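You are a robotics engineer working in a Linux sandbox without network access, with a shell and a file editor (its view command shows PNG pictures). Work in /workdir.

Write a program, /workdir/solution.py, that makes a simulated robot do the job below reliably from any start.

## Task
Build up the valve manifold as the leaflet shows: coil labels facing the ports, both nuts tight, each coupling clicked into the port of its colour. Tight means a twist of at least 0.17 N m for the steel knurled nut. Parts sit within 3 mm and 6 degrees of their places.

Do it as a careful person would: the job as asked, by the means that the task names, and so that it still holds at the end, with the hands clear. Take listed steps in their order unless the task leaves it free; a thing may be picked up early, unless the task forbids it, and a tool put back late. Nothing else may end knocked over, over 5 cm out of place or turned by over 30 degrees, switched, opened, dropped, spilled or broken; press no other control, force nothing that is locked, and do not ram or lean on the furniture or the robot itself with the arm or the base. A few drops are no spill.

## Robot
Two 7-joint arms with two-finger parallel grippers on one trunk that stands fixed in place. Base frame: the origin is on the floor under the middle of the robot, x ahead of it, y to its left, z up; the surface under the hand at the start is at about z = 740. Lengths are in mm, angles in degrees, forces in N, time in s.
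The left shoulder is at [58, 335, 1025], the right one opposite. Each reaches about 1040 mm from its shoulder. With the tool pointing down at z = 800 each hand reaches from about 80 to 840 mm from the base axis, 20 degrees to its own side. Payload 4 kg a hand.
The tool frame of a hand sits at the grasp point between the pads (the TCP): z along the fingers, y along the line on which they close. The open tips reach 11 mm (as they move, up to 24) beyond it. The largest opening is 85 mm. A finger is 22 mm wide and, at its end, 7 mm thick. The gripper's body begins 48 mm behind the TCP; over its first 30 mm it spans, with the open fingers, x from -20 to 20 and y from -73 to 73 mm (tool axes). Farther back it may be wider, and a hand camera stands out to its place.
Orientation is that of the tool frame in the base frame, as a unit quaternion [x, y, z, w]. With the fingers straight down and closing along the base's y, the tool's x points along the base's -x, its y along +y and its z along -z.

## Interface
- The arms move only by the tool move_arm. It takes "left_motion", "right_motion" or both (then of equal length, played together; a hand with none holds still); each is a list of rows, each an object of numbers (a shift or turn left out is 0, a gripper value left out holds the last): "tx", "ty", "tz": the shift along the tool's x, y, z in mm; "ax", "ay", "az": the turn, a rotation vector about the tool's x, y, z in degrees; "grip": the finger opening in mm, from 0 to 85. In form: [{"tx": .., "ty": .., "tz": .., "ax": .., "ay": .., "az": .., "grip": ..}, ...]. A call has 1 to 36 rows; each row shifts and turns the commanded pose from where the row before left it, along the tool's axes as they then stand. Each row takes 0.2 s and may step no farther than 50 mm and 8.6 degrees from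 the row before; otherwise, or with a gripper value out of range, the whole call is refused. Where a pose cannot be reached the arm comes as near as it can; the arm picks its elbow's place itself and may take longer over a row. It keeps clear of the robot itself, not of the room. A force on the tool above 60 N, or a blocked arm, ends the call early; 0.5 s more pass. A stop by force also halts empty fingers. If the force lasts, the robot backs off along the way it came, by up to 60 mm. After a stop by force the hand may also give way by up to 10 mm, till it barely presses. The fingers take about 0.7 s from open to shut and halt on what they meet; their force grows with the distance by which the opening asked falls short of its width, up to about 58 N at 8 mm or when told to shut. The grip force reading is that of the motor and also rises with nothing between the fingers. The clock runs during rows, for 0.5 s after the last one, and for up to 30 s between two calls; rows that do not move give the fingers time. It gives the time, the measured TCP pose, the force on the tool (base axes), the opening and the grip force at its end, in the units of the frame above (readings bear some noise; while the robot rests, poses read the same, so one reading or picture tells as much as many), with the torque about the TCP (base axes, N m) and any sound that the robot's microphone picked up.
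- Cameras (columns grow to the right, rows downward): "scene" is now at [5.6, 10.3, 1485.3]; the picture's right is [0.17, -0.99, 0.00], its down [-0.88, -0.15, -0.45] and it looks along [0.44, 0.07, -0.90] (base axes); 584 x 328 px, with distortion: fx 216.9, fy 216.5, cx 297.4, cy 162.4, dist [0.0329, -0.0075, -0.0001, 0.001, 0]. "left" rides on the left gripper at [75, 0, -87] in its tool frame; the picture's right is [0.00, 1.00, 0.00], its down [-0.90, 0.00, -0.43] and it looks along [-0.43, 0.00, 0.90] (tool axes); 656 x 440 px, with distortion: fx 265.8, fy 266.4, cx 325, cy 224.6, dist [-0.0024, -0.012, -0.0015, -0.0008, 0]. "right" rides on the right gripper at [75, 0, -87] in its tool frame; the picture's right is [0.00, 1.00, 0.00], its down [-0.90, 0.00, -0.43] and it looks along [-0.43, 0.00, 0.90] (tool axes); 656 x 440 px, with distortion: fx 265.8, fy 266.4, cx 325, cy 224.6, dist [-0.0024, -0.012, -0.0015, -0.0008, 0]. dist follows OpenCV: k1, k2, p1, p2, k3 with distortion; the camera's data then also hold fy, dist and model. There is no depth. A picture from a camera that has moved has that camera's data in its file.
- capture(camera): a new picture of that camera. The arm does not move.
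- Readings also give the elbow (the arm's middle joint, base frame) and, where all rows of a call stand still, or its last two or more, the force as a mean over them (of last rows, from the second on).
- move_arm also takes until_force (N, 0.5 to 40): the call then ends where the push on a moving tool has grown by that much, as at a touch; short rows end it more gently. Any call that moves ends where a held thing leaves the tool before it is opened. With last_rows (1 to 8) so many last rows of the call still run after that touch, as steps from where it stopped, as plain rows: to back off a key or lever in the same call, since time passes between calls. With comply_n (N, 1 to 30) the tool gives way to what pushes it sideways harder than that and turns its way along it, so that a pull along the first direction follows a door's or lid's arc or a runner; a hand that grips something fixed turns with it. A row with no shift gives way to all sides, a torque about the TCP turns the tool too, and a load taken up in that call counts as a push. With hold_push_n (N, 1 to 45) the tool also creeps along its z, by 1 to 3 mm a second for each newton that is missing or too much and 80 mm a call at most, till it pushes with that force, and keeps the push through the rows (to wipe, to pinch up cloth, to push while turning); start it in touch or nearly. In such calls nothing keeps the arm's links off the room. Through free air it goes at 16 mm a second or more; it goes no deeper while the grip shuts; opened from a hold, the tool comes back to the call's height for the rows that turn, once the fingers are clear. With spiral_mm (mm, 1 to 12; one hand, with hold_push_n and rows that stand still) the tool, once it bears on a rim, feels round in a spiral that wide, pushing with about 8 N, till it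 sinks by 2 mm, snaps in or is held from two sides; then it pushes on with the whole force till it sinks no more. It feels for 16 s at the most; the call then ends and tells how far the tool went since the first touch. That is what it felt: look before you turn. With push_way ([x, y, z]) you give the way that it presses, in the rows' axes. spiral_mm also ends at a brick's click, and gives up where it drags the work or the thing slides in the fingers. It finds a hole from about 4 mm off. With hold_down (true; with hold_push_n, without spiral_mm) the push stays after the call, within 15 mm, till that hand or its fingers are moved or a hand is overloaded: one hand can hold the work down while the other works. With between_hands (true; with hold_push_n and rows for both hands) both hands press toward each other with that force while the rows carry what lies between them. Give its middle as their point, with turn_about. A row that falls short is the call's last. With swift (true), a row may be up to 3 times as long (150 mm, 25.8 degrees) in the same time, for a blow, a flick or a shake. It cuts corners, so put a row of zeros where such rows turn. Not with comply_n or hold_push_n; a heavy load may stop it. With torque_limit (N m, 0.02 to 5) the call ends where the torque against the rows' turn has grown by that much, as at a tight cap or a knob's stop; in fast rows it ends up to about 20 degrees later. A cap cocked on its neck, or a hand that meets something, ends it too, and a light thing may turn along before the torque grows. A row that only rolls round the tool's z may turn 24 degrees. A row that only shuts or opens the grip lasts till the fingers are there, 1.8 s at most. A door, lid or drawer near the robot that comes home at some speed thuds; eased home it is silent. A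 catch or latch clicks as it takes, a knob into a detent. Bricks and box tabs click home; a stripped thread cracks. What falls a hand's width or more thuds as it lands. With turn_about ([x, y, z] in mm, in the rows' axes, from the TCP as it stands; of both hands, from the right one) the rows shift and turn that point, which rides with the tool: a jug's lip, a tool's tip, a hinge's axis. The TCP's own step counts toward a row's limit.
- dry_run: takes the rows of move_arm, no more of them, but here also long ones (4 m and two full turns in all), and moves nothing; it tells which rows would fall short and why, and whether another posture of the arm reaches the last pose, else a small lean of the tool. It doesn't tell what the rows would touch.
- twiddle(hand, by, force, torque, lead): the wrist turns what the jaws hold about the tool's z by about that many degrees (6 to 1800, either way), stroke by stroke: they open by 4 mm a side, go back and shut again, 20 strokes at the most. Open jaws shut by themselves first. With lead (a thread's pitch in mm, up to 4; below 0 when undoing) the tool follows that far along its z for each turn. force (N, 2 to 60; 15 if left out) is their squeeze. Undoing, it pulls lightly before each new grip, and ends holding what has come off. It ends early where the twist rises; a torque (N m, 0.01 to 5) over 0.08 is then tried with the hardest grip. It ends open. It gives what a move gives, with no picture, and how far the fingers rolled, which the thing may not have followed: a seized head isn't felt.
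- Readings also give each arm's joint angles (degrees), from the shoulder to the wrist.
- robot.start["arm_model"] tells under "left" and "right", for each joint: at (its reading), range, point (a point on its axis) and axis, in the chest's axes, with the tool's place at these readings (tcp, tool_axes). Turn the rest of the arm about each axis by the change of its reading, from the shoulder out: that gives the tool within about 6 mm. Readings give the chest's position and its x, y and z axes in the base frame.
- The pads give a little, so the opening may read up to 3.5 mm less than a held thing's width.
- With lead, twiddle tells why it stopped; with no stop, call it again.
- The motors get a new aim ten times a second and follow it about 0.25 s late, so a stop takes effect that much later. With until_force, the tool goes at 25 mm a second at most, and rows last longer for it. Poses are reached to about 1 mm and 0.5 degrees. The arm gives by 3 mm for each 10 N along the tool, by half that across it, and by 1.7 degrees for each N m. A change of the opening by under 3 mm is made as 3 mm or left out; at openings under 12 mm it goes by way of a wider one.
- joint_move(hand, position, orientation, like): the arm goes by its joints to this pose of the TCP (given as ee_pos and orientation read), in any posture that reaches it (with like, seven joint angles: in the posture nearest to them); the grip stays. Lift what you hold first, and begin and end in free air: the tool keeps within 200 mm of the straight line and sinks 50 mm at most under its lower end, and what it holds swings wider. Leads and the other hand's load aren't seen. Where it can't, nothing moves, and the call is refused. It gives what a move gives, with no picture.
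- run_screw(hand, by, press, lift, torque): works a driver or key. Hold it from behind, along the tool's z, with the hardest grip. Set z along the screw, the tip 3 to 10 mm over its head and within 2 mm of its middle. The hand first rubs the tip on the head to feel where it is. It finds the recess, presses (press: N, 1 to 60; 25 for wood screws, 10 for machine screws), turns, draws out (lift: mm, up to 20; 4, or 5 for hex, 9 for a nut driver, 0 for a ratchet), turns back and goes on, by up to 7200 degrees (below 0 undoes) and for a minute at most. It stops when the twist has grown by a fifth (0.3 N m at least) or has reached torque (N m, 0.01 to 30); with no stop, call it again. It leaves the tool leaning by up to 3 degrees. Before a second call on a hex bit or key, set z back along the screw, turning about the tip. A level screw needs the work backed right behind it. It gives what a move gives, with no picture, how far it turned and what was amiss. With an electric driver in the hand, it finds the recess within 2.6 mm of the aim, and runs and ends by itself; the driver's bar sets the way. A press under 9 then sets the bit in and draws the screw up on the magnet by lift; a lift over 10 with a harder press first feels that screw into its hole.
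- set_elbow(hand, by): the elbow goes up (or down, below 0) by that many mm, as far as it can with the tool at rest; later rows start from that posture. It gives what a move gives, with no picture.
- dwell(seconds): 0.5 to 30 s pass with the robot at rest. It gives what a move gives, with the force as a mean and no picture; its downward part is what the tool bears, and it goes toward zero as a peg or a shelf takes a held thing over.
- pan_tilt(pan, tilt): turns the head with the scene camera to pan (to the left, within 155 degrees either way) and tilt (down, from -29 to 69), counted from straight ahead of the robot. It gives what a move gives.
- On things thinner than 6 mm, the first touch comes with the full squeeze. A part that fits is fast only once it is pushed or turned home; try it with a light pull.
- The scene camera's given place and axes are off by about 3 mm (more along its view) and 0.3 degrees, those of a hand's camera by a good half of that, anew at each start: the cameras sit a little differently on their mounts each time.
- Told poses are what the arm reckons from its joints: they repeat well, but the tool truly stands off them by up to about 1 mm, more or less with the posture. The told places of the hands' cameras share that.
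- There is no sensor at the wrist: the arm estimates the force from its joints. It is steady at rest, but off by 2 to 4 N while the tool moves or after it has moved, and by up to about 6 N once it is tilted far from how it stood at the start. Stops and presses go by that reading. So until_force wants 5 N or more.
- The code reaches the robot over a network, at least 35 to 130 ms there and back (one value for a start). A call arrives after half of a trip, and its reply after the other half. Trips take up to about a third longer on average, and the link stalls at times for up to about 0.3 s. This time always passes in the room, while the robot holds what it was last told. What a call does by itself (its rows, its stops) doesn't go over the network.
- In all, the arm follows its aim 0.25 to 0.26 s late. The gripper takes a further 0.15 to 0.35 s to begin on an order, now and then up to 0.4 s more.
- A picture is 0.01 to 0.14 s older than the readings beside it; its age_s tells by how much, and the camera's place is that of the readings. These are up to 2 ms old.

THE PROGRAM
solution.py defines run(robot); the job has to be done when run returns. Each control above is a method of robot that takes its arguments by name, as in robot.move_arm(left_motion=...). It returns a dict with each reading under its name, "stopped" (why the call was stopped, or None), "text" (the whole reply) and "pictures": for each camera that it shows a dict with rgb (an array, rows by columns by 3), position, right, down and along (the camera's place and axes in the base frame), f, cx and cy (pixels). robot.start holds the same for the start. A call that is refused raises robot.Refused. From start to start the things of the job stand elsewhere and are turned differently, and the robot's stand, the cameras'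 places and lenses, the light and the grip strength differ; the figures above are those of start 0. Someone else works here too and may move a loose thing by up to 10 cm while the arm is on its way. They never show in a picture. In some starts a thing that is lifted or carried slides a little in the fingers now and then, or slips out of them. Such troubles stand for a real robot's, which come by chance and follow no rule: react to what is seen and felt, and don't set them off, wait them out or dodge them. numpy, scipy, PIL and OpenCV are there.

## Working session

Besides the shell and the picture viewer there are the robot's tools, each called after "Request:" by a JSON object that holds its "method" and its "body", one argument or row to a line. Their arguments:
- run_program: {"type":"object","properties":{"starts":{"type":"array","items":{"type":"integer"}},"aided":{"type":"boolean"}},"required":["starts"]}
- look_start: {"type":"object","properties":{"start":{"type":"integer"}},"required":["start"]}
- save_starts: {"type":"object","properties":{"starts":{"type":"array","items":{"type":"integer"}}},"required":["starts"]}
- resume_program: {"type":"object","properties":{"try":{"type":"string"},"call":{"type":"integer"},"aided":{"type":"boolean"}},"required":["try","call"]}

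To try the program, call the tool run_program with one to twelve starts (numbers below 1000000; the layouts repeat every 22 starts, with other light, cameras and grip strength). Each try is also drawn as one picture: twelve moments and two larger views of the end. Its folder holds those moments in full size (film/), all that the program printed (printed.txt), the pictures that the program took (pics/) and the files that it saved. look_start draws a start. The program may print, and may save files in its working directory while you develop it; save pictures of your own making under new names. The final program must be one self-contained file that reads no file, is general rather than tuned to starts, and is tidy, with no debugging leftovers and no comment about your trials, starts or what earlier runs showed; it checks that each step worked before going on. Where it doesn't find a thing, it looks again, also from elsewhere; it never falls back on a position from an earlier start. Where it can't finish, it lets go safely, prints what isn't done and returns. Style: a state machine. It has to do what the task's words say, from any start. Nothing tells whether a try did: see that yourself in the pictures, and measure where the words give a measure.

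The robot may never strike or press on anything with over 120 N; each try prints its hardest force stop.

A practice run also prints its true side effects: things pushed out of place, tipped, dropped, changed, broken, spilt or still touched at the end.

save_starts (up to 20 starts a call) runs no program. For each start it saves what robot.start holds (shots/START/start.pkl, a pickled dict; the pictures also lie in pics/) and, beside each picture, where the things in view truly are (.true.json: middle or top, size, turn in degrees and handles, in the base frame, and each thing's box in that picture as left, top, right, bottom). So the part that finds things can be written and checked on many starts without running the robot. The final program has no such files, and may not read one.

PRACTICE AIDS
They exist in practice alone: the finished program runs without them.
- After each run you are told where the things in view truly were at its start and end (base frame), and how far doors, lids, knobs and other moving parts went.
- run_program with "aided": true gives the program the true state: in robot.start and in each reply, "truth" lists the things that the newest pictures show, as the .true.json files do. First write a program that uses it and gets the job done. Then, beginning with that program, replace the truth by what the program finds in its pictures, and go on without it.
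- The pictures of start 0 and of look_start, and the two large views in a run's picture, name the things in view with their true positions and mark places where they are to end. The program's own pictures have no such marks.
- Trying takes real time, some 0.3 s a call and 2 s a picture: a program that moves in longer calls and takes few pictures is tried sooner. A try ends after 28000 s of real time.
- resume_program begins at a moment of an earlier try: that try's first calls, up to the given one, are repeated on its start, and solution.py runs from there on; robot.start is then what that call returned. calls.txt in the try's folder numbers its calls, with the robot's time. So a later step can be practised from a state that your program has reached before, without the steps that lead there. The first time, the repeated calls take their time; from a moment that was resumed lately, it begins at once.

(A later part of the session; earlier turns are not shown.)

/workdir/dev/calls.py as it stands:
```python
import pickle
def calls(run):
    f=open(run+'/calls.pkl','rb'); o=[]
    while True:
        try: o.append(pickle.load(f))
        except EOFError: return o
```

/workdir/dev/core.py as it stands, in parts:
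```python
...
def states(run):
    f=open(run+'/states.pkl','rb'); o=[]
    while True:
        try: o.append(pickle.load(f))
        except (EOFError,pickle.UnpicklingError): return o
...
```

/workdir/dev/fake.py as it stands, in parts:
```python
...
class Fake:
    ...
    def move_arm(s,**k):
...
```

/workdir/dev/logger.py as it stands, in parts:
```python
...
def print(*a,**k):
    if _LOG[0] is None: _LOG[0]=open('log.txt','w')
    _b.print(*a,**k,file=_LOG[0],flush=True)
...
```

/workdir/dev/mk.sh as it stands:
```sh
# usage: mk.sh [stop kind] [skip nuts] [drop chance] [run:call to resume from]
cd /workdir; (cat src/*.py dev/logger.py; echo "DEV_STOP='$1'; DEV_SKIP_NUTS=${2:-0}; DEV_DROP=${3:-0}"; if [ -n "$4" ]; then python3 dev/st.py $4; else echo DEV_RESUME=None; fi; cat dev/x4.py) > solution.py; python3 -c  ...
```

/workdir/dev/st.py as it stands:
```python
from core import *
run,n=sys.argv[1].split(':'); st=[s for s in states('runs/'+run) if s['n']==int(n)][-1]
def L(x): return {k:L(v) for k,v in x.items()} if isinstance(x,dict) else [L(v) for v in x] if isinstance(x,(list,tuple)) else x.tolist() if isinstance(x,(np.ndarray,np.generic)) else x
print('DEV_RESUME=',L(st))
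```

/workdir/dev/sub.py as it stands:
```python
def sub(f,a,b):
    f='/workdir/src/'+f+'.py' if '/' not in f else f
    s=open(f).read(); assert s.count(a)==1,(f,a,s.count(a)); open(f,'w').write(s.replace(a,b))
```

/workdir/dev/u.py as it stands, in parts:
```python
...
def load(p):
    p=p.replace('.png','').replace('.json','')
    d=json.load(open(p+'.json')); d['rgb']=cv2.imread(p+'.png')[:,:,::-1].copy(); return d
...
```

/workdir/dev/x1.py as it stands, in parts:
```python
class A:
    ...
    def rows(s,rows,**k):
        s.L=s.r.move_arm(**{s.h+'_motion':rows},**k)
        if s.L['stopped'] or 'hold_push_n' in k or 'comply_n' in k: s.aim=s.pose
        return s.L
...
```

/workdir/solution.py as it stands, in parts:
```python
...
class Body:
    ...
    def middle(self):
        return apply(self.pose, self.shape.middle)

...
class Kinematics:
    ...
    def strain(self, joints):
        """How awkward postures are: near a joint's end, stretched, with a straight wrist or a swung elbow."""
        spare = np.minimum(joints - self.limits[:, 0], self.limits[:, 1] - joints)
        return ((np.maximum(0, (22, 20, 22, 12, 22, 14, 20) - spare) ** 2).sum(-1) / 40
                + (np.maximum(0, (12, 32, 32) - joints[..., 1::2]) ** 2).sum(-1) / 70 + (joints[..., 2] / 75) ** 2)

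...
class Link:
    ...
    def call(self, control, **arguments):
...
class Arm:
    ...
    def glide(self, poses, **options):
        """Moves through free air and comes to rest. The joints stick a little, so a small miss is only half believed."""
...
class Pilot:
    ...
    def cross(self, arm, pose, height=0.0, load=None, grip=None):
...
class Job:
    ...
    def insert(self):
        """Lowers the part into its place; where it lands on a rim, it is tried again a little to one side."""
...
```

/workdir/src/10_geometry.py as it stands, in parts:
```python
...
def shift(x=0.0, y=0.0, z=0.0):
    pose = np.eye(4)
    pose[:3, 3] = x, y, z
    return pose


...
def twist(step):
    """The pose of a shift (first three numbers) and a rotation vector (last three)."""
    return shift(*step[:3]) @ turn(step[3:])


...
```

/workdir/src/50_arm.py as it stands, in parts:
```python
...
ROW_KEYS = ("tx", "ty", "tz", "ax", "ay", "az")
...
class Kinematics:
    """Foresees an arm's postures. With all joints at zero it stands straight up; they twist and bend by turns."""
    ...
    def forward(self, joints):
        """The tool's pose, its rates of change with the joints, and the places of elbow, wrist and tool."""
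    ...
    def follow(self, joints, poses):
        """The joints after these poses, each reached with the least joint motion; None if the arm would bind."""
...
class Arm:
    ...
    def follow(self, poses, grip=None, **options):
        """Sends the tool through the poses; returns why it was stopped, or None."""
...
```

```bash
cd /workdir && cat > dev/vocab2.py <<'E'
import pickle,glob,re,collections,numpy as np
for f in sorted(glob.glob('runs/*/calls.pkl')):
    run=f.split('/')[1]; seen=False; rows=[]
    with open(f,'rb') as h:
        n=-1
        while True:
            try: r=pickle.load(h); n+=1
            except Exception: break
            L=r[-1]
            if not isinstance(L,dict): continue
            if 'hardest press' in L.get('text','') and not seen:
                seen=True; print(run,n,r[0],[l for l in L['text'].split('\n') if 'hardest press' in l or 'leant' in l])
            if 'left_elbow' in L: rows.append((round(L['left_elbow'][1]),n,r[0][:5],[round(j) for j in L['left_joint angles']]))
    if run in('020_start122','017_start3','021_start201','016_start12','023_start139','023_start219'): print(' ',run,max(rows),[a[0] for a in rows[:10]])
E
python3 dev/vocab2.py; cat dev/core.py | head -60
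```

```text
015_start0 271 move_arm ['the left upper arm leant on something, up to 34 N', 'hardest press of base, trunk or arm so far: 34 N']
  016_start12 (398, 368, 'move_', [-39, 14, -44, 101, 11, 69, 22]) [316, 316, 293, 281, 261, 351, 359, 356, 345, 345]
  017_start3 (502, 449, 'move_', [-58, 28, -80, 102, 29, 74, 2]) [494, 494, 472, 464, 327, 321, 262, 245, 233, 315]
  020_start122 (414, 442, 'move_', [-44, 16, -51, 102, 13, 69, 20]) [319, 319, 307, 298, 274, 369, 365, 321, 321, 326]
  021_start201 (502, 410, 'move_', [-58, 29, -80, 101, 29, 75, 1]) [432, 432, 432, 321, 319, 313, 230, 248, 264, 322]
  023_start139 (373, 1, 'move_', [-13, 22, -55, 86, 18, 81, 137]) [373, 373, 340, 335, 303, 292, 318, 320, 324, 331]
  023_start219 (372, 423, 'move_', [-5, 67, -46, 56, 61, 45, -88]) [351, 351, 316, 325, 339, 328, 322, 312, 307, 225]
import os
os.environ['OMP_NUM_THREADS']=os.environ['OPENBLAS_NUM_THREADS']='1'
import glob,os,sys,re,json
sys.path.insert(0,'/workdir/dev')
for _f in sorted(glob.glob('/workdir/src/*.py')): exec(compile(open(_f).read(),_f,'exec'))
import u
cv2.setNumThreads(1)
class Cam:
    def __init__(s): s.pose=MOUNT.copy()
def old_views(run):
    lines=open(f'{run}/printed.txt').read().split('\n')
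    pics=[p for p in sorted(glob.glob(f'{run}/pics/*.png')) if not os.path.basename(p).startswith('000')]
    cams={'left':Cam(),'right':Cam()}; out={}; k=0
    for i,l in enumerate(lines):
        if l.startswith('  snap'):
            m=re.search(r' (left|right) pos=(\[.*?\]) q=(\[.*?\]).* open=([-0-9.]*)',lines[i-1]); T=shift(*eval(m[2])); T[:3,:3]=Rotation.from_quat(eval(m[3])).as_matrix()
            v=View(u.load(pics[k]),cams[m[1]],T,float(m[4])); v.d=u.load(pics[k]); out[os.path.basename(pics[k])[:-4]]=v; k+=1
    return out,cams
def draw(v,bodies,sc=3,crop=True,others=(),pad=14,gamma=1):
    px=np.concatenate([v.contour(b,others)[1] for b in bodies]+[np.zeros(0)]); px=np.c_[px.real,px.imag]; v.size=np.array(v.rgb.shape[1::-1])
    lo=np.zeros(2,int);hi=v.size
    if crop and len(px): lo=np.maximum(0,px.min(0)-pad).astype(int); hi=np.minimum(v.size,px.max(0)+pad).astype(int)
    if sc>20: sc=sc/max(hi-lo)
    im=cv2.resize(v.rgb[lo[1]:hi[1],lo[0]:hi[0],::-1],None,fx=sc,fy=sc,interpolation=cv2.INTER_CUBIC)
    im=(255*(im/255.)**gamma).astype(np.uint8)
    for p in px: cv2.circle(im,tuple(np.round(((p-lo+.5)*sc-.5)*16).astype(int).tolist()),14 if sc>1.5 else 6,(255,0,255),-1,cv2.LINE_AA,4)
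    return im
def dimfit(model,x0,views,sig,reaches=(6,4,3,2,2),verbose=True):
    """model(x)->(list of bodies, list of camera poses). Correspondences by re-projection of nearest contour point."""
    from scipy.spatial import cKDTree
    x=np.array(x0,float); sig=np.array(sig,float); x0=x.copy()
    def pts(b,v,pose):
        eye=apply(inverse(b.pose),pose[:3,3]); s=b.shape
        axis,r=s.barrels[:,:3],s.barrels[:,3:]; tw=(eye-axis)*(1,1,0); near=r/norm(tw,axis=1,keepdims=True); side=np.cross(Z,unit(tw))*r*np.sqrt(np.maximum(0,1-near**2)); mid=axis+unit(tw)*r*near
        return np.vstack([s.lines[:,0],mid+side,mid-side])
    for reach in reaches:
        B,P=model(x); obs=[]
        for k,v in enumerate(views):
            v.camera=Cam(); v.camera.pose=inverse(v.tool)@P[k]
            for j,b in enumerate(B):
                loc,px,n=v.contour(b,[o for o in B if o is not b])
                if len(px)<3: continue
                d,w=v.nearest_edges(px,n,reach); obs.append((k,j,cKDTree(pts(b,v,P[k])).query(loc)[1],px,n,d,w,loc))
        def f(x):
            B,P=model(x); o=[]
            for k,j,i,px,n,d,w,loc in obs:
                q=pts(B[j],views[k],P[k]); i=cKDTree(q).query(loc)[1]
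                o.append(((views[k].project(apply(B[j].pose,q[i]),P[k])-px)*n).sum(1))
            return np.concatenate(o)
        d=np.concatenate([o[5] for o in obs]);w=np.concatenate([o[6] for o in obs])
        J=np.stack([f(x+1e-3*e)/1e-3 for e in np.eye(len(x))],1); J[np.abs(J)>50]=0; s=np.zeros(len(x))
        for it in range(8):
            r=d-J@s; ww=w/(1+(r/max(.4,reach/2/(1+it)))**2)**2
            H=J.T@(J*ww[:,None])+np.diag(1/sig**2); s=np.linalg.solve(H,J.T@(ww*d)-(x-x0)/sig**2)
        x+=s
        if verbose: print(reach,len(d),'mad',np.median(np.abs(r[w>.5])).round(3))
    B,P=model(x)
    for k,v in enumerate(views): v.camera.pose=inverse(v.tool)@P[k]
    return x,np.sqrt(np.diag(np.linalg.inv(H)))
np.set_printoptions(precision=2,suppress=True,linewidth=170)
```

```bash
cd /workdir && cat > dev/elbow.py <<'E'
from core import *
import pickle
S=pickle.load(open('shots/0/start.pkl','rb')); K=Kinematics(S['arm_model']['left'],shift(*S['chest position']))
out=[]
for f in sorted(glob.glob('runs/*/calls.pkl')):
    run=f.split('/')[1]
    if int(run[:3])<16: continue
    wall=None
    try:
        for s in states('runs/'+run):
            if s.get('block'): wall=np.array(s['block'][0])[1,3]+700; break
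    except Exception: continue
    if not wall: continue
    prev=None;n=-1
    with open(f,'rb') as h:
        while True:
            try: name,k,L=pickle.load(h); n+=1
            except Exception: break
            if 'left_elbow' not in L: continue
            if name=='move_arm' and 'left_motion' in k and prev and not L['stopped'] and len(k['left_motion'])>3:
                j=np.array(prev['left_joint angles']); T=K.forward(j)[0]; ys=[]
                for r in k['left_motion']:
                    T=T@twist([r.get(a,0) for a in ROW_KEYS]); j2=K.follow(j,[T])
                    if j2 is None: break
                    j=j2; ys.append(K.forward(j)[2][0,1])
                else:
                    spin=sum(r.get('az',0) for r in k['left_motion'])
                    out.append((round(wall-L['left_elbow'][1]),run,n,len(ys),round(prev['left_elbow'][1]),round(ys[-1]),round(L['left_elbow'][1]),round(max(ys)),round(spin),np.round(prev['left_ee_pos']).tolist(),np.round(L['left_ee_pos']).tolist()))
            prev=L
out.sort()
print('gap run n rows before pred actual predmax spin')
for o in out[:22]: print(*o)
d=np.array([o[6]-o[5] for o in out]); print(len(d),np.percentile(d,[0,1,10,50,90,99,100]))
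E
python3 dev/elbow.py
```

```text
gap run n rows before pred actual predmax spin
76 020_start122 442 18 140 361 414 361 120 [387.0, -24.0, 826.0] [421.0, 351.0, 1008.0]
88 017_start3 413 18 146 403 502 403 120 [360.0, -60.0, 826.0] [420.0, 351.0, 1008.0]
88 021_start201 410 18 150 417 502 417 120 [360.0, -61.0, 825.0] [419.0, 350.0, 1011.0]
91 016_start12 345 25 121 338 398 338 120 [346.0, -59.0, 826.0] [422.0, 349.0, 1011.0]
117 016_start3 4 7 471 470 473 474 3 [517.0, 283.0, 899.0] [388.0, 283.0, 898.0]
117 023_start219 423 7 295 368 372 368 1 [931.0, 74.0, 818.0] [841.0, 171.0, 834.0]
118 017_start3 2 7 494 474 472 494 -23 [490.0, 314.0, 1028.0] [518.0, 283.0, 898.0]
119 016_start3 2 11 494 474 471 494 -23 [490.0, 314.0, 1028.0] [517.0, 283.0, 899.0]
119 019_start101 202 19 333 368 371 368 125 [420.0, 351.0, 1010.0] [469.0, 305.0, 874.0]
119 022_start215 415 7 299 368 371 368 -12 [732.0, 144.0, 879.0] [730.0, 293.0, 878.0]
120 016_start21 484 32 102 369 369 369 -150 [656.0, -156.0, 863.0] [420.0, 351.0, 1010.0]
120 019_start101 204 6 371 372 370 373 -1 [469.0, 305.0, 874.0] [583.0, 305.0, 875.0]
120 020_start112 40 20 335 368 370 368 124 [420.0, 350.0, 1011.0] [733.0, 288.0, 895.0]
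120 023_start131 8 8 272 367 369 367 -16 [649.0, 111.0, 899.0] [648.0, 284.0, 899.0]
121 020_start122 8 8 274 368 369 368 -16 [648.0, 112.0, 898.0] [647.0, 284.0, 899.0]
121 027_start322 40 20 335 369 369 369 124 [420.0, 349.0, 1010.0] [733.0, 287.0, 894.0]
122 019_start101 40 20 335 368 368 368 124 [420.0, 349.0, 1011.0] [734.0, 287.0, 896.0]
122 020_start114 8 8 274 367 368 367 -16 [648.0, 111.0, 899.0] [647.0, 284.0, 899.0]
123 019_start102 10 7 362 370 367 370 2 [648.0, 284.0, 899.0] [519.0, 283.0, 899.0]
123 022_start215 269 7 292 366 367 366 -11 [778.0, 158.0, 878.0] [775.0, 306.0, 878.0]
123 022_start219 548 6 363 365 366 365 0 [510.0, 18.0, 765.0] [510.0, 19.0, 826.0]
124 019_start101 301 6 365 368 366 368 -2 [425.0, 290.0, 875.0] [539.0, 290.0, 875.0]
8011 [-60.  -5.  -2.   0.   2.   4.  99.]
```

```bash
cd /workdir && cat dev/sub.py && cat > /tmp/e1.py <<'E'
import sys; sys.path.insert(0,'dev')
from sub import sub
sub('50_arm','''        self.readings.update(reply)
        return reply
''','''        self.readings.update(reply)
        for knock in re.findall(r".* leant on .*", reply["text"]):
            print(f"Knock: {knock}")
        return reply
''')
sub('50_arm','''    def grip(self, opening):
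''','''    def raise_elbow(self):
        """Brings the elbow as high as it goes, where it stands out least to the side."""
        with suppress(Refusal):
            self.link.call("set_elbow", hand=self.name, by=150)
        self.aim = self.pose

    def grip(self, opening):
''')
sub('55_travel','''            if joints is not None and kinematics.strain(joints) < strain + 1:
                arm.glide(route, grip=grip)
                return
''','''            if joints is not None and kinematics.strain(joints) < strain + 1:
                # The elbow swerves round the neck, so a long way toward the wall is planned anew from its middle.
                toward_wall = arm.side > 0 and goal[1, 3] - arm.aim[1, 3] > 220
                arm.glide(route[:len(route) // 2] if toward_wall else route, grip=grip)
                if toward_wall:
                    self.cross(arm, pose, height, load, grip)
                return
''')
sub('70_job','''        bench, views = self.bench, []
        for offset in''','''        bench, views = self.bench, []
        for arm in self.arms:
            arm.raise_elbow()
        for offset in''')
E
python3 /tmp/e1.py && bash dev/mk.sh plunger 0
```

```text
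def sub(f,a,b):
    f='/workdir/src/'+f+'.py' if '/' not in f else f
    s=open(f).read(); assert s.count(a)==1,(f,a,s.count(a)); open(f,'w').write(s.replace(a,b))
```

Request:
{"method": "run_program", "body": {
  "starts": [619,905,914,927],
  "aided": true
}}

```text
start 619: the program ran to its end; ended at 145 s after 74 calls; force stops 0; side effects: none; picture: runs/055_start619/film.png
truly, at the start (base frame, mm): valve plunger middle [390.0, 43.0, 758.0], turned 82.0 degrees; brass core tube middle [774.0, -102.0, 765.0], turned 8.0 degrees; black solenoid coil middle [453.0, -142.0, 758.0], turned -19.0 degrees; valve plunger middle [605.0, 247.0, 763.0], turned 125.0 degrees; brass core tube middle [485.0, 27.0, 765.0], turned 54.0 degrees; black solenoid coil middle [707.0, -404.0, 758.0], turned -169.0 degrees; valve plunger middle [541.0, 66.0, 758.0], turned 47.0 degrees; brass core tube middle [528.0, -50.0, 765.0], turned 111.0 degrees; black solenoid coil middle [495.0, -431.0, 758.0], turned -158.0 degrees; red clamp bar middle [695.0, -30.0, 746.0], turned 101.0 degrees; blue outlet coupling middle [459.0, 166.0, 748.0], turned 27.0 degrees; red outlet coupling middle [616.0, 107.0, 748.0], turned 86.0 degrees; green outlet coupling middle [484.0, 284.0, 748.0], turned 119.0 degrees; steel knurled nut middle [555.0, -410.0, 748.0], turned 170.0 degrees; steel knurled nut middle [686.0, -237.0, 748.0], turned 40.0 degrees; valve parts holder middle [612.0, 195.0, 749.0], turned -108.0 degrees
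truly, at the end (base frame, mm): valve plunger middle [390.0, 43.0, 758.0], turned 82.0 degrees; brass core tube middle [774.0, -102.0, 765.0], turned 8.0 degrees; black solenoid coil middle [453.0, -142.0, 758.0], turned -19.0 degrees; valve plunger middle [605.0, 247.0, 763.0], turned 125.0 degrees; brass core tube middle [485.0, 27.0, 765.0], turned 54.0 degrees; black solenoid coil middle [707.0, -404.0, 758.0], turned -169.0 degrees; valve plunger middle [541.0, 66.0, 758.0], turned 47.0 degrees; brass core tube middle [528.0, -50.0, 765.0], turned 111.0 degrees; black solenoid coil middle [495.0, -431.0, 758.0], turned -158.0 degrees; red clamp bar middle [695.0, -30.0, 746.0], turned 101.0 degrees; blue outlet coupling middle [459.0, 166.0, 748.0], turned 27.0 degrees; red outlet coupling middle [616.0, 107.0, 748.0], turned 86.0 degrees; green outlet coupling middle [484.0, 284.0, 748.0], turned 119.0 degrees; steel knurled nut middle [555.0, -410.0, 748.0], turned 170.0 degrees; steel knurled nut middle [686.0, -237.0, 748.0], turned 40.0 degrees; valve parts holder middle [612.0, 195.0, 749.0], turned -108.0 degrees
tasks left 29 hitches 0

start 905: the program ran to its end; ended at 134 s after 66 calls; force stops 0; side effects: none; picture: runs/055_start905/film.png
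truly, at the start (base frame, mm): valve plunger middle [390.0, 43.0, 758.0], turned 82.0 degrees; brass core tube middle [774.0, -102.0, 765.0], turned 8.0 degrees; black solenoid coil middle [453.0, -142.0, 758.0], turned -19.0 degrees; valve plunger middle [605.0, 247.0, 763.0], turned 125.0 degrees; brass core tube middle [485.0, 27.0, 765.0], turned 54.0 degrees; black solenoid coil middle [707.0, -404.0, 758.0], turned -169.0 degrees; valve plunger middle [541.0, 66.0, 758.0], turned 47.0 degrees; brass core tube middle [528.0, -50.0, 765.0], turned 111.0 degrees; black solenoid coil middle [495.0, -431.0, 758.0], turned -158.0 degrees; red clamp bar middle [695.0, -30.0, 746.0], turned 101.0 degrees; blue outlet coupling middle [459.0, 166.0, 748.0], turned 27.0 degrees; red outlet coupling middle [616.0, 107.0, 748.0], turned 86.0 degrees; green outlet coupling middle [484.0, 284.0, 748.0], turned 119.0 degrees; steel knurled nut middle [555.0, -410.0, 748.0], turned 170.0 degrees; steel knurled nut middle [686.0, -237.0, 748.0], turned 40.0 degrees; valve parts holder middle [612.0, 195.0, 749.0], turned -108.0 degrees
truly, at the end (base frame, mm): valve plunger middle [390.0, 43.0, 758.0], turned 82.0 degrees; brass core tube middle [774.0, -102.0, 765.0], turned 8.0 degrees; black solenoid coil middle [453.0, -142.0, 758.0], turned -19.0 degrees; valve plunger middle [605.0, 247.0, 763.0], turned 125.0 degrees; brass core tube middle [485.0, 27.0, 765.0], turned 54.0 degrees; black solenoid coil middle [707.0, -404.0, 758.0], turned -169.0 degrees; valve plunger middle [541.0, 66.0, 758.0], turned 47.0 degrees; brass core tube middle [528.0, -50.0, 765.0], turned 111.0 degrees; red clamp bar middle [695.0, -30.0, 746.0], turned 101.0 degrees; blue outlet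 coupling middle [459.0, 166.0, 748.0], turned 27.0 degrees; red outlet coupling middle [616.0, 107.0, 748.0], turned 86.0 degrees; green outlet coupling middle [484.0, 284.0, 748.0], turned 119.0 degrees; steel knurled nut middle [686.0, -237.0, 748.0], turned 40.0 degrees; valve parts holder middle [612.0, 195.0, 749.0], turned -108.0 degrees; manifold leaflet middle [907.0, -124.0, 873.0], turned -89.0 degrees
tasks left 29 hitches 0

start 914: the program ran to its end; ended at 90 s after 57 calls; force stops 0; side effects: none; picture: runs/055_start914/film.png
truly, at the start (base frame, mm): valve plunger middle [688.0, 46.0, 758.0], turned -21.0 degrees; brass core tube middle [768.0, -141.0, 765.0], turned 89.0 degrees; black solenoid coil middle [592.0, -499.0, 758.0], turned 20.0 degrees; valve plunger middle [559.0, -131.0, 758.0], turned 116.0 degrees; brass core tube middle [507.0, -30.0, 765.0], turned 56.0 degrees; black solenoid coil middle [397.0, -481.0, 758.0], turned -58.0 degrees; valve plunger middle [685.0, 11.0, 758.0], turned -84.0 degrees; brass core tube middle [822.0, 125.0, 765.0], turned 160.0 degrees; black solenoid coil middle [526.0, -249.0, 758.0], turned -32.0 degrees; red clamp bar middle [431.0, -132.0, 746.0], turned 147.0 degrees; blue outlet coupling middle [781.0, -27.0, 748.0], turned -103.0 degrees; red outlet coupling middle [752.0, 122.0, 748.0], turned 136.0 degrees; green outlet coupling middle [831.0, 42.0, 748.0], turned 77.0 degrees; steel knurled nut middle [695.0, -379.0, 748.0], turned -11.0 degrees; steel knurled nut middle [741.0, -189.0, 748.0], turned 106.0 degrees; valve parts holder middle [605.0, 45.0, 749.0], turned -90.0 degrees
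truly, at the end (base frame, mm): valve plunger middle [688.0, 46.0, 758.0], turned -21.0 degrees; brass core tube middle [768.0, -141.0, 765.0], turned 89.0 degrees; brass core tube middle [507.0, -30.0, 765.0], turned 56.0 degrees; valve plunger middle [685.0, 11.0, 758.0], turned -84.0 degrees; brass core tube middle [822.0, 125.0, 765.0], turned 160.0 degrees; black solenoid coil middle [526.0, -249.0, 758.0], turned -32.0 degrees; red clamp bar middle [431.0, -132.0, 746.0], turned 147.0 degrees; blue outlet coupling middle [781.0, -27.0, 748.0], turned -103.0 degrees; red outlet coupling middle [752.0, 122.0, 748.0], turned 136.0 degrees; green outlet coupling middle [831.0, 42.0, 748.0], turned 77.0 degrees; steel knurled nut middle [695.0, -379.0, 748.0], turned -11.0 degrees; steel knurled nut middle [741.0, -189.0, 748.0], turned 106.0 degrees; manifold leaflet middle [983.0, -231.0, 873.0], turned -85.0 degrees; valve parts holder middle [605.0, 45.0, 749.0], turned -90.0 degrees
tasks left 29 hitches 0

start 927: the program ran to its end; ended at 118 s after 64 calls; force stops 0; side effects: none; picture: runs/055_start927/film.png
truly, at the start (base frame, mm): valve plunger middle [390.0, 43.0, 758.0], turned 82.0 degrees; brass core tube middle [774.0, -102.0, 765.0], turned 8.0 degrees; black solenoid coil middle [453.0, -142.0, 758.0], turned -19.0 degrees; valve plunger middle [605.0, 247.0, 763.0], turned 125.0 degrees; brass core tube middle [485.0, 27.0, 765.0], turned 54.0 degrees; black solenoid coil middle [707.0, -404.0, 758.0], turned -169.0 degrees; valve plunger middle [541.0, 66.0, 758.0], turned 47.0 degrees; brass core tube middle [528.0, -50.0, 765.0], turned 111.0 degrees; black solenoid coil middle [495.0, -431.0, 758.0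], turned -158.0 degrees; red clamp bar middle [695.0, -30.0, 746.0], turned 101.0 degrees; blue outlet coupling middle [459.0, 166.0, 748.0], turned 27.0 degrees; red outlet coupling middle [616.0, 107.0, 748.0], turned 86.0 degrees; green outlet coupling middle [484.0, 284.0, 748.0], turned 119.0 degrees; steel knurled nut middle [555.0, -410.0, 748.0], turned 170.0 degrees; steel knurled nut middle [686.0, -237.0, 748.0], turned 40.0 degrees; valve parts holder middle [612.0, 195.0, 749.0], turned -108.0 degrees
truly, at the end (base frame, mm): valve plunger middle [390.0, 43.0, 758.0], turned 82.0 degrees; brass core tube middle [774.0, -102.0, 765.0], turned 8.0 degrees; black solenoid coil middle [453.0, -142.0, 758.0], turned -19.0 degrees; valve plunger middle [605.0, 247.0, 763.0], turned 125.0 degrees; brass core tube middle [485.0, 27.0, 765.0], turned 54.0 degrees; black solenoid coil middle [707.0, -404.0, 758.0], turned -169.0 degrees; valve plunger middle [541.0, 66.0, 758.0], turned 47.0 degrees; brass core tube middle [528.0, -50.0, 765.0], turned 111.0 degrees; black solenoid coil middle [495.0, -431.0, 758.0], turned -158.0 degrees; red clamp bar middle [695.0, -30.0, 746.0], turned 101.0 degrees; blue outlet coupling middle [459.0, 166.0, 748.0], turned 27.0 degrees; red outlet coupling middle [616.0, 107.0, 748.0], turned 86.0 degrees; green outlet coupling middle [484.0, 284.0, 748.0], turned 119.0 degrees; steel knurled nut middle [555.0, -410.0, 748.0], turned 170.0 degrees; steel knurled nut middle [686.0, -237.0, 748.0], turned 40.0 degrees; valve parts holder middle [612.0, 195.0, 749.0], turned -108.0 degrees
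tasks left 29 hitches 0
```

```bash
cd /workdir && cat src/*.py > solution.py; cat > dev/first.py <<'E'
import pickle,sys,glob
for d in sorted(glob.glob('runs/'+sys.argv[1]+'_*')):
    print(d)
    with open(d+'/calls.pkl','rb') as h:
        for n in range(9):
            name,k,L=pickle.load(h)
            if name=='capture': break
            a=k.get('hand') or ('right' if 'right_motion' in k else 'left')
            extra=[l for l in L['text'].split('\n') if not l.startswith(('time','left_','right_','chest','head pan','left joints allow','right joints allow'))] if 'text' in L else ''
            print(' ',n,name,a,L['time'],[round(x) for x in L[a+'_joint angles']],[round(x) for x in L[a+'_elbow']],[round(x) for x in L[a+'_ee_pos']],*extra)
E
python3 dev/first.py 055; grep -c -E "Knock|Hitch|leant" runs/055_*/log.txt
```

```text
runs/055_start619
  0 start left 0.0 [140, -46, 83, 88, 46, 96, 127] [295, 513, 1323] [478, 260, 1053]
  1 set_elbow left 3.1 [166, -17, 152, 87, 8, 78, 166] [181, 342, 1428] [478, 260, 1053] left hand out of reach, approached as far as the arm can: row 1
  2 set_elbow right 4.0 [13, 22, -26, 75, 9, 85, 141] [209, -301, 1417] [449, -100, 1084] right hand out of reach, approached as far as the arm can: row 1
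  3 move_arm right 9.0 [-28, 16, 15, 95, -4, 70, 74] [164, -391, 1428] [380, -590, 1009]
  4 move_arm left 10.0 [166, -17, 152, 87, 8, 78, 166] [181, 343, 1428] [478, 260, 1053]
  5 joint_move left 17.9 [6, 24, 0, 89, 0, 67, 151] [230, 318, 1410] [517, 283, 979]
  6 move_arm left 19.7 [5, 29, -1, 97, 0, 54, 150] [265, 317, 1392] [518, 284, 899]
runs/055_start905
  0 start left 0.0 [46, 27, 70, 94, -26, 77, -152] [203, 198, 1398] [476, 336, 1016]
  1 set_elbow left 2.0 [26, 18, 36, 94, -11, 72, -167] [182, 278, 1424] [476, 336, 1016] left hand out of reach, approached as far as the arm can: row 1
  2 set_elbow right 2.9 [14, 21, -24, 78, 9, 83, 142] [208, -298, 1418] [449, -100, 1069] right hand out of reach, approached as far as the arm can: row 1
  3 move_arm right 8.0 [-26, 16, 17, 94, -5, 70, 74] [166, -389, 1428] [381, -590, 1011]
  4 move_arm left 9.1 [26, 18, 36, 94, -11, 72, -167] [183, 278, 1424] [475, 336, 1016]
  5 joint_move left 17.9 [15, 21, 16, 91, -5, 70, -9] [207, 297, 1418] [496, 313, 995]
  6 joint_move left 26.7 [5, 24, -1, 89, 0, 67, 151] [230, 321, 1410] [517, 284, 979]
  7 move_arm left 28.5 [4, 29, -2, 96, 1, 54, 150] [266, 319, 1392] [518, 283, 898]
runs/055_start914
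  0 start left 0.0 [13, 21, -25, 77, 9, 84, 142] [207, 302, 1418] [448, 104, 1074]
  1 set_elbow left 1.4 [13, 21, -25, 77, 9, 84, 142] [207, 302, 1418] [448, 104, 1074] left hand out of reach, approached as far as the arm can: row 1
  2 set_elbow right 3.0 [115, -10, 92, 93, 10, 87, 156] [99, -386, 1440] [384, -253, 1115] right hand out of reach, approached as far as the arm can: row 1
  3 move_arm right 4.1 [115, -10, 92, 93, 10, 87, 156] [99, -386, 1440] [384, -253, 1115]
  4 joint_move right 11.7 [-38, 16, 2, 94, 0, 70, 70] [150, -407, 1429] [380, -590, 1010]
  5 move_arm right 12.7 [-38, 16, 2, 94, -1, 70, 70] [150, -407, 1429] [380, -589, 1010]
  6 move_arm left 14.9 [14, 25, -26, 108, 14, 50, 138] [230, 293, 1408] [388, 109, 899]
runs/055_start927
  0 start left 0.0 [-40, 35, -78, 92, 34, 82, 139] [232, 489, 1374] [465, 281, 1022]
  1 set_elbow left 2.8 [-6, 16, -17, 93, 5, 72, 168] [173, 349, 1430] [465, 281, 1023] left hand out of reach, approached as far as the arm can: row 1
  2 set_elbow right 3.7 [14, 22, -24, 79, 9, 81, 142] [210, -297, 1417] [449, -98, 1058] right hand out of reach, approached as far as the arm can: row 1
  3 move_arm right 8.8 [-26, 16, 17, 94, -5, 70, 74] [166, -388, 1428] [381, -590, 1011]
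  4 move_arm left 10.7 [-1, 30, -9, 96, 6, 54, 146] [268, 338, 1390] [517, 284, 898]
runs/055_start619/log.txt:0
runs/055_start905/log.txt:0
runs/055_start914/log.txt:0
runs/055_start927/log.txt:0
```

```bash
cd /workdir && bash dev/mk.sh none 1
```

```text
(no output)
```

Request:
{"method": "run_program", "body": {
  "starts": [122,201,613],
  "aided": true
}}

```text
start 122: the program ran to its end; ended at 1099 s after 630 calls; force stops 0; side effects: none; picture: runs/056_start122/film.png
truly, at the start (base frame, mm): valve plunger middle [688.0, 46.0, 758.0], turned -21.0 degrees; brass core tube middle [768.0, -142.0, 765.0], turned 89.0 degrees; black solenoid coil middle [592.0, -499.0, 758.0], turned 20.0 degrees; valve plunger middle [559.0, -131.0, 758.0], turned 116.0 degrees; brass core tube middle [507.0, -30.0, 765.0], turned 56.0 degrees; black solenoid coil middle [397.0, -481.0, 758.0], turned -58.0 degrees; valve plunger middle [685.0, 11.0, 758.0], turned -84.0 degrees; brass core tube middle [822.0, 125.0, 765.0], turned 160.0 degrees; black solenoid coil middle [526.0, -249.0, 758.0], turned -32.0 degrees; red clamp bar middle [431.0, -132.0, 746.0], turned 147.0 degrees; blue outlet coupling middle [781.0, -28.0, 748.0], turned -103.0 degrees; red outlet coupling middle [752.0, 122.0, 748.0], turned 136.0 degrees; green outlet coupling middle [831.0, 42.0, 748.0], turned 77.0 degrees; steel knurled nut middle [695.0, -379.0, 748.0], turned -11.0 degrees; steel knurled nut middle [741.0, -189.0, 748.0], turned 106.0 degrees; valve parts holder middle [605.0, 45.0, 749.0], turned -90.0 degrees
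truly, at the end (base frame, mm): brass core tube middle [667.0, -210.0, 790.0], turned 104.0 degrees; black solenoid coil middle [673.0, -156.0, 788.0], turned -90.0 degrees; brass core tube middle [667.0, -156.0, 790.0], turned -4.0 degrees; black solenoid coil middle [673.0, -264.0, 788.0], turned -90.0 degrees; brass core tube middle [667.0, -264.0, 790.0], turned 116.0 degrees; black solenoid coil middle [674.0, -210.0, 788.0], turned -89.0 degrees; red clamp bar middle [667.0, -209.0, 812.0], turned 90.0 degrees; blue outlet coupling middle [623.0, -156.0, 781.0], turned -101.0 degrees; red outlet coupling middle [623.0, -211.0, 781.0], turned -101.0 degrees; green outlet coupling middle [623.0, -264.0, 781.0], turned 146.0 degrees; steel knurled nut middle [667.0, -112.0, 832.0], turned 5.0 degrees; steel knurled nut middle [667.0, -308.0, 832.0], turned 91.0 degrees; valve parts holder middle [605.0, 45.0, 749.0], turned -90.0 degrees
tasks left 0 hitches 1

start 201: the program ran to its end; ended at 923 s after 533 calls; force stops 0; side effects: none; picture: runs/056_start201/film.png
truly, at the start (base frame, mm): valve plunger middle [390.0, 43.0, 758.0], turned 82.0 degrees; brass core tube middle [774.0, -102.0, 765.0], turned 8.0 degrees; black solenoid coil middle [453.0, -142.0, 758.0], turned -19.0 degrees; valve plunger middle [605.0, 247.0, 763.0], turned 125.0 degrees; brass core tube middle [485.0, 27.0, 765.0], turned 54.0 degrees; black solenoid coil middle [707.0, -404.0, 758.0], turned -169.0 degrees; valve plunger middle [541.0, 66.0, 758.0], turned 47.0 degrees; brass core tube middle [528.0, -50.0, 765.0], turned 111.0 degrees; black solenoid coil middle [495.0, -431.0, 758.0], turned -158.0 degrees; red clamp bar middle [695.0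, -30.0, 746.0], turned 101.0 degrees; blue outlet coupling middle [459.0, 166.0, 748.0], turned 27.0 degrees; red outlet coupling middle [616.0, 107.0, 748.0], turned 86.0 degrees; green outlet coupling middle [484.0, 284.0, 748.0], turned 119.0 degrees; steel knurled nut middle [555.0, -410.0, 748.0], turned 170.0 degrees; steel knurled nut middle [686.0, -237.0, 748.0], turned 40.0 degrees; valve parts holder middle [612.0, 195.0, 749.0], turned -108.0 degrees
truly, at the end (base frame, mm): brass core tube middle [617.0, -164.0, 790.0], turned -66.0 degrees; black solenoid coil middle [623.0, -164.0, 788.0], turned -90.0 degrees; brass core tube middle [617.0, -56.0, 790.0], turned -6.0 degrees; black solenoid coil middle [623.0, -56.0, 788.0], turned -90.0 degrees; brass core tube middle [617.0, -110.0, 790.0], turned 109.0 degrees; black solenoid coil middle [624.0, -110.0, 788.0], turned -90.0 degrees; red clamp bar middle [617.0, -111.0, 812.0], turned 90.0 degrees; blue outlet coupling middle [572.0, -56.0, 781.0], turned -179.0 degrees; red outlet coupling middle [574.0, -110.0, 781.0], turned 11.0 degrees; green outlet coupling middle [574.0, -164.0, 781.0], turned 179.0 degrees; steel knurled nut middle [617.0, -208.0, 832.0], turned -161.0 degrees; steel knurled nut middle [617.0, -12.0, 832.0], turned 54.0 degrees; valve parts holder middle [612.0, 195.0, 749.0], turned -108.0 degrees
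tasks left 0 hitches 0

start 613: the program ran to its end; ended at 945 s after 556 calls; force stops 0; side effects: none; picture: runs/056_start613/film.png
truly, at the start (base frame, mm): valve plunger middle [438.0, 1.0, 758.0], turned 154.0 degrees; brass core tube middle [341.0, -137.0, 765.0], turned 163.0 degrees; black solenoid coil middle [698.0, -403.0, 758.0], turned 96.0 degrees; valve plunger middle [514.0, 204.0, 758.0], turned 74.0 degrees; brass core tube middle [709.0, 111.0, 765.0], turned -43.0 degrees; black solenoid coil middle [645.0, -604.0, 758.0], turned -137.0 degrees; valve plunger middle [551.0, 144.0, 758.0], turned -7.0 degrees; brass core tube middle [535.0, -199.0, 765.0], turned -44.0 degrees; black solenoid coil middle [502.0, -396.0, 758.0], turned -82.0 degrees; red clamp bar middle [734.0, -225.0, 746.0], turned -95.0 degrees; blue outlet coupling middle [430.0, -209.0, 748.0], turned 143.0 degrees; red outlet coupling middle [481.0, -305.0, 748.0], turned -177.0 degrees; green outlet coupling middle [661.0, -82.0, 748.0], turned -175.0 degrees; steel knurled nut middle [384.0, -447.0, 748.0], turned 66.0 degrees; steel knurled nut middle [592.0, -430.0, 748.0], turned -62.0 degrees; valve parts holder middle [555.0, 45.0, 749.0], turned -90.0 degrees
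truly, at the end (base frame, mm): brass core tube middle [617.0, -156.0, 790.0], turned 58.0 degrees; black solenoid coil middle [623.0, -264.0, 788.0], turned -90.0 degrees; brass core tube middle [617.0, -210.0, 790.0], turned -58.0 degrees; black solenoid coil middle [624.0, -156.0, 788.0], turned -90.0 degrees; black solenoid coil middle [623.0, -210.0, 788.0], turned -90.0 degrees; red clamp bar middle [617.0, -210.0, 812.0], turned -90.0 degrees; blue outlet coupling middle [573.0, -157.0, 781.0], turned 179.0 degrees; red outlet coupling middle [574.0, -210.0, 781.0], turned 102.0 degrees; green outlet coupling middle [574.0, -264.0, 781.0], turned -169.0 degrees; steel knurled nut middle [617.0, -308.0, 832.0], turned 50.0 degrees; steel knurled nut middle [617.0, -112.0, 832.0], turned -33.0 degrees; valve parts holder middle [555.0, 45.0, 749.0], turned -90.0 degrees
tasks left 0 hitches 0
```

```bash
cd /workdir && cat src/*.py > solution.py; grep -h -E "Knock|Hitch|leant" runs/056_*/log.txt | cut -c1-200; sed -i 's/if int(run\[:3\])<16: continue/if int(run[:3])<int(sys.argv[1]): continue/; s/out\[:22\]/out[:6]/' dev/elbow.py; python3 dev/elbow.py 56; grep -h -B6 -A2 "passed its limit" runs/056_*/log.txt | cut -c1-210 | head -30
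```

```text
Hitch: the coil is not where it was
gap run n rows before pred actual predmax spin
85 056_start122 368 11 287 356 405 356 64 [402.0, 150.0, 912.0] [420.0, 349.0, 1010.0]
123 056_start613 12 7 356 363 365 363 2 [648.0, 283.0, 898.0] [518.0, 283.0, 899.0]
125 056_start613 465 6 356 362 363 362 0 [367.0, 63.0, 766.0] [367.0, 63.0, 826.0]
127 056_start613 14 7 365 359 361 365 3 [518.0, 283.0, 899.0] [388.0, 284.0, 899.0]
127 056_start613 460 9 360 359 361 362 0 [368.0, 62.0, 826.0] [367.0, 63.0, 791.0]
128 056_start613 458 24 342 364 360 365 120 [420.0, 350.0, 1010.0] [368.0, 62.0, 826.0]
225 [-7.   -4.76 -2.    0.    2.    4.76 90.  ]
```

```bash
cd /workdir && cat > dev/seq.py <<'E'
import pickle,sys
for spec in sys.argv[1:]:
    d,a,b=spec.split(':'); print(d)
    with open(f'runs/{d}/calls.pkl','rb') as h:
        for n in range(int(b)+1):
            name,k,L=pickle.load(h)
            if n<int(a) or name=='capture' or not(k.get('hand')=='left' or 'left_motion' in k): continue
            print(' ',n,name[:5],len(k.get('left_motion',())),L['time'],[round(x) for x in L['left_joint angles']],[round(x) for x in L['left_elbow']],[round(x) for x in L['left_ee_pos']],L['head pan, tilt'])
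E
python3 dev/seq.py 056_start122:358:372 017_start3:403:415 016_start12:335:346; python3 - <<'E'
import re
s=open('/workdir/dev/elbow.py').read()
s+="\nfor o in sorted(out,key=lambda o:-abs(o[6]-o[5]))[:int(sys.argv[2])]: print(o[6]-o[5],*o)\n"
open('/workdir/dev/elbow.py','w').write(s.replace('out[:6]','out[:2]'))
E
python3 dev/elbow.py 16 22
```

```text
056_start122
  358 joint 0 625.6 [49, 38, 2, 97, -2, 45, -136] [235, 139, 1356] [387, -25, 826] [-10.2, 54.6]
  360 move_ 6 627.5 [48, 43, 2, 99, -3, 38, -135] [255, 118, 1331] [387, -26, 774] [-10.2, 54.6]
  361 move_ 2 628.4 [49, 44, 2, 99, -3, 38, -135] [257, 115, 1328] [388, -25, 769] [-10.2, 54.6]
  362 move_ 8 630.7 [49, 44, 2, 99, -3, 37, -135] [258, 113, 1326] [387, -25, 765] [-10.2, 54.6]
  363 move_ 1 631.5 [49, 44, 2, 99, -3, 37, -135] [258, 113, 1326] [387, -25, 765] [-10.2, 54.6]
  364 move_ 1 632.6 [49, 44, 2, 99, -3, 37, -135] [258, 113, 1326] [387, -25, 765] [-10.2, 54.6]
  365 move_ 6 634.4 [49, 38, 3, 97, -3, 45, -135] [233, 137, 1356] [387, -25, 826] [-10.2, 54.6]
  367 move_ 9 639.3 [19, 20, -11, 109, 5, 51, -67] [199, 287, 1420] [402, 150, 912] [-10.2, 54.6]
  368 move_ 11 642.1 [-42, 15, -48, 102, 12, 69, 20] [132, 405, 1433] [420, 349, 1010] [-10.2, 54.6]
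017_start3
  403 move_ 6 1051.9 [14, 52, -17, 69, 15, 61, -115] [383, 258, 1284] [617, 108, 825] [-9.2, 54.1]
  404 move_ 12 1054.9 [43, 40, -14, 94, 13, 47, -153] [261, 148, 1347] [360, -60, 824] [-9.2, 54.1]
  406 move_ 6 1056.8 [44, 45, -12, 97, 13, 40, -154] [276, 127, 1324] [360, -60, 774] [-9.2, 54.1]
  407 move_ 2 1057.8 [44, 45, -12, 97, 13, 39, -154] [277, 124, 1321] [360, -60, 769] [-9.2, 54.1]
  408 move_ 8 1060.0 [45, 46, -12, 96, 14, 39, -154] [277, 120, 1318] [360, -60, 766] [-9.2, 54.1]
  409 move_ 1 1060.8 [45, 46, -12, 96, 14, 39, -154] [277, 120, 1318] [360, -60, 766] [-9.2, 54.1]
  410 move_ 1 1061.9 [45, 46, -12, 96, 14, 39, -154] [277, 120, 1318] [360, -60, 766] [-9.2, 54.1]
  411 move_ 6 1063.7 [44, 40, -13, 94, 11, 47, -152] [256, 146, 1349] [360, -60, 826] [-9.2, 54.1]
  413 move_ 18 1070.2 [-58, 29, -80, 102, 29, 75, 2] [155, 502, 1397] [420, 351, 1008] [-9.2, 54.1]
016_start12
  335 joint 0 623.4 [54, 26, 1, 84, 0, 70, -143] [174, 182, 1402] [346, -60, 985] [-23.0, 54.7]
  336 move_ 10 625.9 [54, 38, 2, 97, -1, 45, -142] [215, 121, 1356] [346, -60, 824] [-23.0, 54.7]
  338 move_ 6 627.8 [54, 43, 1, 98, -1, 39, -143] [233, 99, 1331] [346, -58, 776] [-23.0, 54.7]
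  339 move_ 2 628.7 [54, 44, 1, 98, -1, 38, -143] [235, 97, 1328] [346, -58, 771] [-23.0, 54.7]
  340 move_ 7 630.8 [54, 44, 1, 98, -1, 38, -143] [236, 94, 1326] [347, -59, 767] [-23.0, 54.7]
  341 move_ 1 631.5 [54, 44, 1, 98, -1, 38, -143] [236, 94, 1326] [347, -59, 767] [-23.0, 54.7]
  342 move_ 1 632.7 [54, 44, 1, 98, -1, 38, -143] [236, 94, 1326] [347, -59, 767] [-23.0, 54.7]
  343 move_ 6 634.4 [55, 38, 2, 96, -1, 46, -143] [214, 121, 1356] [346, -59, 826] [-23.0, 54.7]
  345 move_ 25 641.9 [-39, 14, -44, 101, 11, 69, 22] [133, 398, 1434] [422, 349, 1011] [-23.0, 54.7]
gap run n rows before pred actual predmax spin
76 020_start122 442 18 140 361 414 361 120 [387.0, -24.0, 826.0] [421.0, 351.0, 1008.0]
85 056_start122 368 11 287 356 405 356 64 [402.0, 150.0, 912.0] [420.0, 349.0, 1010.0]
8292 [-60.  -5.  -2.   0.   2.   4.  99.]
99 88 017_start3 413 18 146 403 502 403 120 [360.0, -60.0, 826.0] [420.0, 351.0, 1008.0]
90 139 056_start201 432 11 287 361 451 361 64 [388.0, 131.0, 912.0] [420.0, 350.0, 1011.0]
85 88 021_start201 410 18 150 417 502 417 120 [360.0, -61.0, 825.0] [419.0, 350.0, 1011.0]
60 91 016_start12 345 25 121 338 398 338 120 [346.0, -59.0, 826.0] [422.0, 349.0, 1011.0]
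-60 585 016_start5 345 23 347 65 5 347 -59 [420.0, 350.0, 1011.0] [529.0, 16.0, 826.0]
53 76 020_start122 442 18 140 361 414 361 120 [387.0, -24.0, 826.0] [421.0, 351.0, 1008.0]
49 85 056_start122 368 11 287 356 405 356 64 [402.0, 150.0, 912.0] [420.0, 349.0, 1010.0]
37 315 046_start539 176 20 221 188 225 238 63 [434.0, 12.0, 948.0] [372.0, -55.0, 827.0]
-32 527 023_start153 998 20 340 -5 -37 340 -90 [420.0, 349.0, 1011.0] [496.0, -6.0, 825.0]
-25 496 027_start316 589 16 458 168 143 458 13 [411.0, 226.0, 827.0] [556.0, -7.0, 865.0]
-24 324 027_start313 56 5 289 289 265 289 0 [726.0, 309.0, 844.0] [756.0, 321.0, 835.0]
22 211 027_start313 422 5 350 357 379 357 0 [721.0, 318.0, 804.0] [763.0, 323.0, 796.0]
22 278 023_start215 544 7 202 190 212 204 0 [717.0, 66.0, 805.0] [771.0, -46.0, 806.0]
-22 364 021_start200 66 5 148 148 126 148 0 [676.0, 56.0, 843.0] [701.0, 36.0, 833.0]
20 206 021_start203 404 5 356 364 384 364 0 [720.0, 315.0, 806.0] [761.0, 323.0, 794.0]
-19 311 023_start219 106 5 207 197 178 207 0 [833.0, 184.0, 790.0] [870.0, 187.0, 805.0]
-19 356 020_start116 318 5 248 253 234 254 0 [612.0, 34.0, 829.0] [620.0, 82.0, 836.0]
-19 356 020_start116 357 5 249 253 234 254 0 [612.0, 34.0, 830.0] [621.0, 81.0, 836.0]
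-19 361 020_start116 388 5 244 248 229 250 0 [612.0, 34.0, 829.0] [620.0, 81.0, 836.0]
-19 370 020_start116 451 5 235 239 220 240 0 [613.0, 33.0, 830.0] [621.0, 80.0, 836.0]
-18 354 020_start116 287 5 250 254 236 256 0 [612.0, 35.0, 829.0] [619.0, 82.0, 836.0]
-18 366 020_start116 420 5 238 242 224 243 0 [613.0, 33.0, 829.0] [622.0, 81.0, 836.0]
```

```bash
cd /workdir && cat >> dev/elbow.py <<'E'
if len(sys.argv)>3:
    far=[o for o in out if o[10][1]>200 and o[10][1]-o[9][1]>190]
    berth=[o for o in far if norm(np.subtract(o[10],(420,350,1010)))<10]; other=[o for o in far if o not in berth]
    print('to berth',len(berth),'other',len(other))
    for o in sorted(berth,key=lambda o:o[9][0])[:12]: print(o[6]-o[5],*o)
    print('other')
    for o in sorted(other,key=lambda o:o[9][0]+o[10][0])[:8]: print(o[6]-o[5],*o)
E
python3 dev/elbow.py 16 0 x
```

```text
gap run n rows before pred actual predmax spin
76 020_start122 442 18 140 361 414 361 120 [387.0, -24.0, 826.0] [421.0, 351.0, 1008.0]
85 056_start122 368 11 287 356 405 356 64 [402.0, 150.0, 912.0] [420.0, 349.0, 1010.0]
8292 [-60.  -5.  -2.   0.   2.   4.  99.]
to berth 535 other 27
3 255 019_start103 441 24 275 332 335 332 -169 [303.0, 61.0, 900.0] [421.0, 350.0, 1012.0]
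1 145 019_start107 552 24 304 344 345 344 -166 [304.0, 88.0, 899.0] [421.0, 350.0, 1011.0]
1 252 020_start111 759 25 255 337 338 337 -172 [307.0, 25.0, 880.0] [420.0, 350.0, 1009.0]
1 145 027_start318 523 24 283 344 345 344 -169 [309.0, 60.0, 880.0] [421.0, 350.0, 1011.0]
-3 178 021_start202 413 24 242 314 311 314 -170 [309.0, 54.0, 880.0] [420.0, 350.0, 1010.0]
0 189 027_start312 616 24 229 301 301 302 -169 [309.0, 56.0, 880.0] [421.0, 350.0, 1010.0]
1 263 019_start103 908 25 238 326 327 326 -172 [309.0, 24.0, 875.0] [420.0, 349.0, 1010.0]
1 148 022_start217 484 25 243 342 343 342 -174 [311.0, -5.0, 881.0] [420.0, 350.0, 1010.0]
1 154 017_start7 487 25 243 334 335 334 -172 [328.0, -2.0, 899.0] [419.0, 350.0, 1011.0]
2 209 016_start11 107 32 147 330 332 338 -150 [329.0, 15.0, 828.0] [421.0, 351.0, 1011.0]
-1 175 023_start215 271 24 243 316 315 316 -167 [335.0, 54.0, 880.0] [421.0, 350.0, 1010.0]
-1 127 027_start318 399 24 303 364 363 364 -167 [337.0, 46.0, 880.0] [421.0, 350.0, 1010.0]
other
-1 147 023_start131 635 9 220 343 342 343 0 [299.0, 13.0, 853.0] [304.0, 232.0, 853.0]
0 440 020_start111 380 21 353 150 150 353 -82 [436.0, -60.0, 827.0] [381.0, 215.0, 828.0]
-1 223 024_start133 199 16 268 367 366 371 -33 [734.0, 99.0, 878.0] [304.0, 399.0, 881.0]
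1 239 020_start111 641 16 240 350 351 350 -32 [734.0, 92.0, 878.0] [304.0, 392.0, 879.0]
2 249 023_start133 556 16 219 339 341 339 -32 [734.0, 92.0, 878.0] [304.0, 392.0, 880.0]
-1 235 024_start133 125 16 248 356 355 356 -32 [734.0, 90.0, 878.0] [305.0, 389.0, 880.0]
3 238 021_start204 480 16 238 349 352 349 -32 [735.0, 92.0, 878.0] [304.0, 392.0, 879.0]
-3 236 023_start133 1024 16 236 356 353 357 -24 [734.0, 45.0, 879.0] [306.0, 342.0, 880.0]
```

```bash
cd /workdir && python3 - <<'E'
import pickle
with open('runs/056_start201/calls.pkl','rb') as h:
    for n in range(433): name,k,L=pickle.load(h)
rows=k['left_motion']
open('solution.py','w').write(f'''
rows={rows}
def run(robot):
    s=robot.start; print([round(x) for x in s['left_joint angles']],[round(x) for x in s['left_elbow']])
    for r in rows:
        half={{k:v/2 for k,v in r.items() if k!='grip'}}
        L=robot.move_arm(left_motion=[half,half])
        print(L['time'],[round(x) for x in L['left_joint angles']],[round(x) for x in L['left_elbow']],[round(x) for x in L['left_ee_pos']])
''')
E
```

```text
(no output)
```

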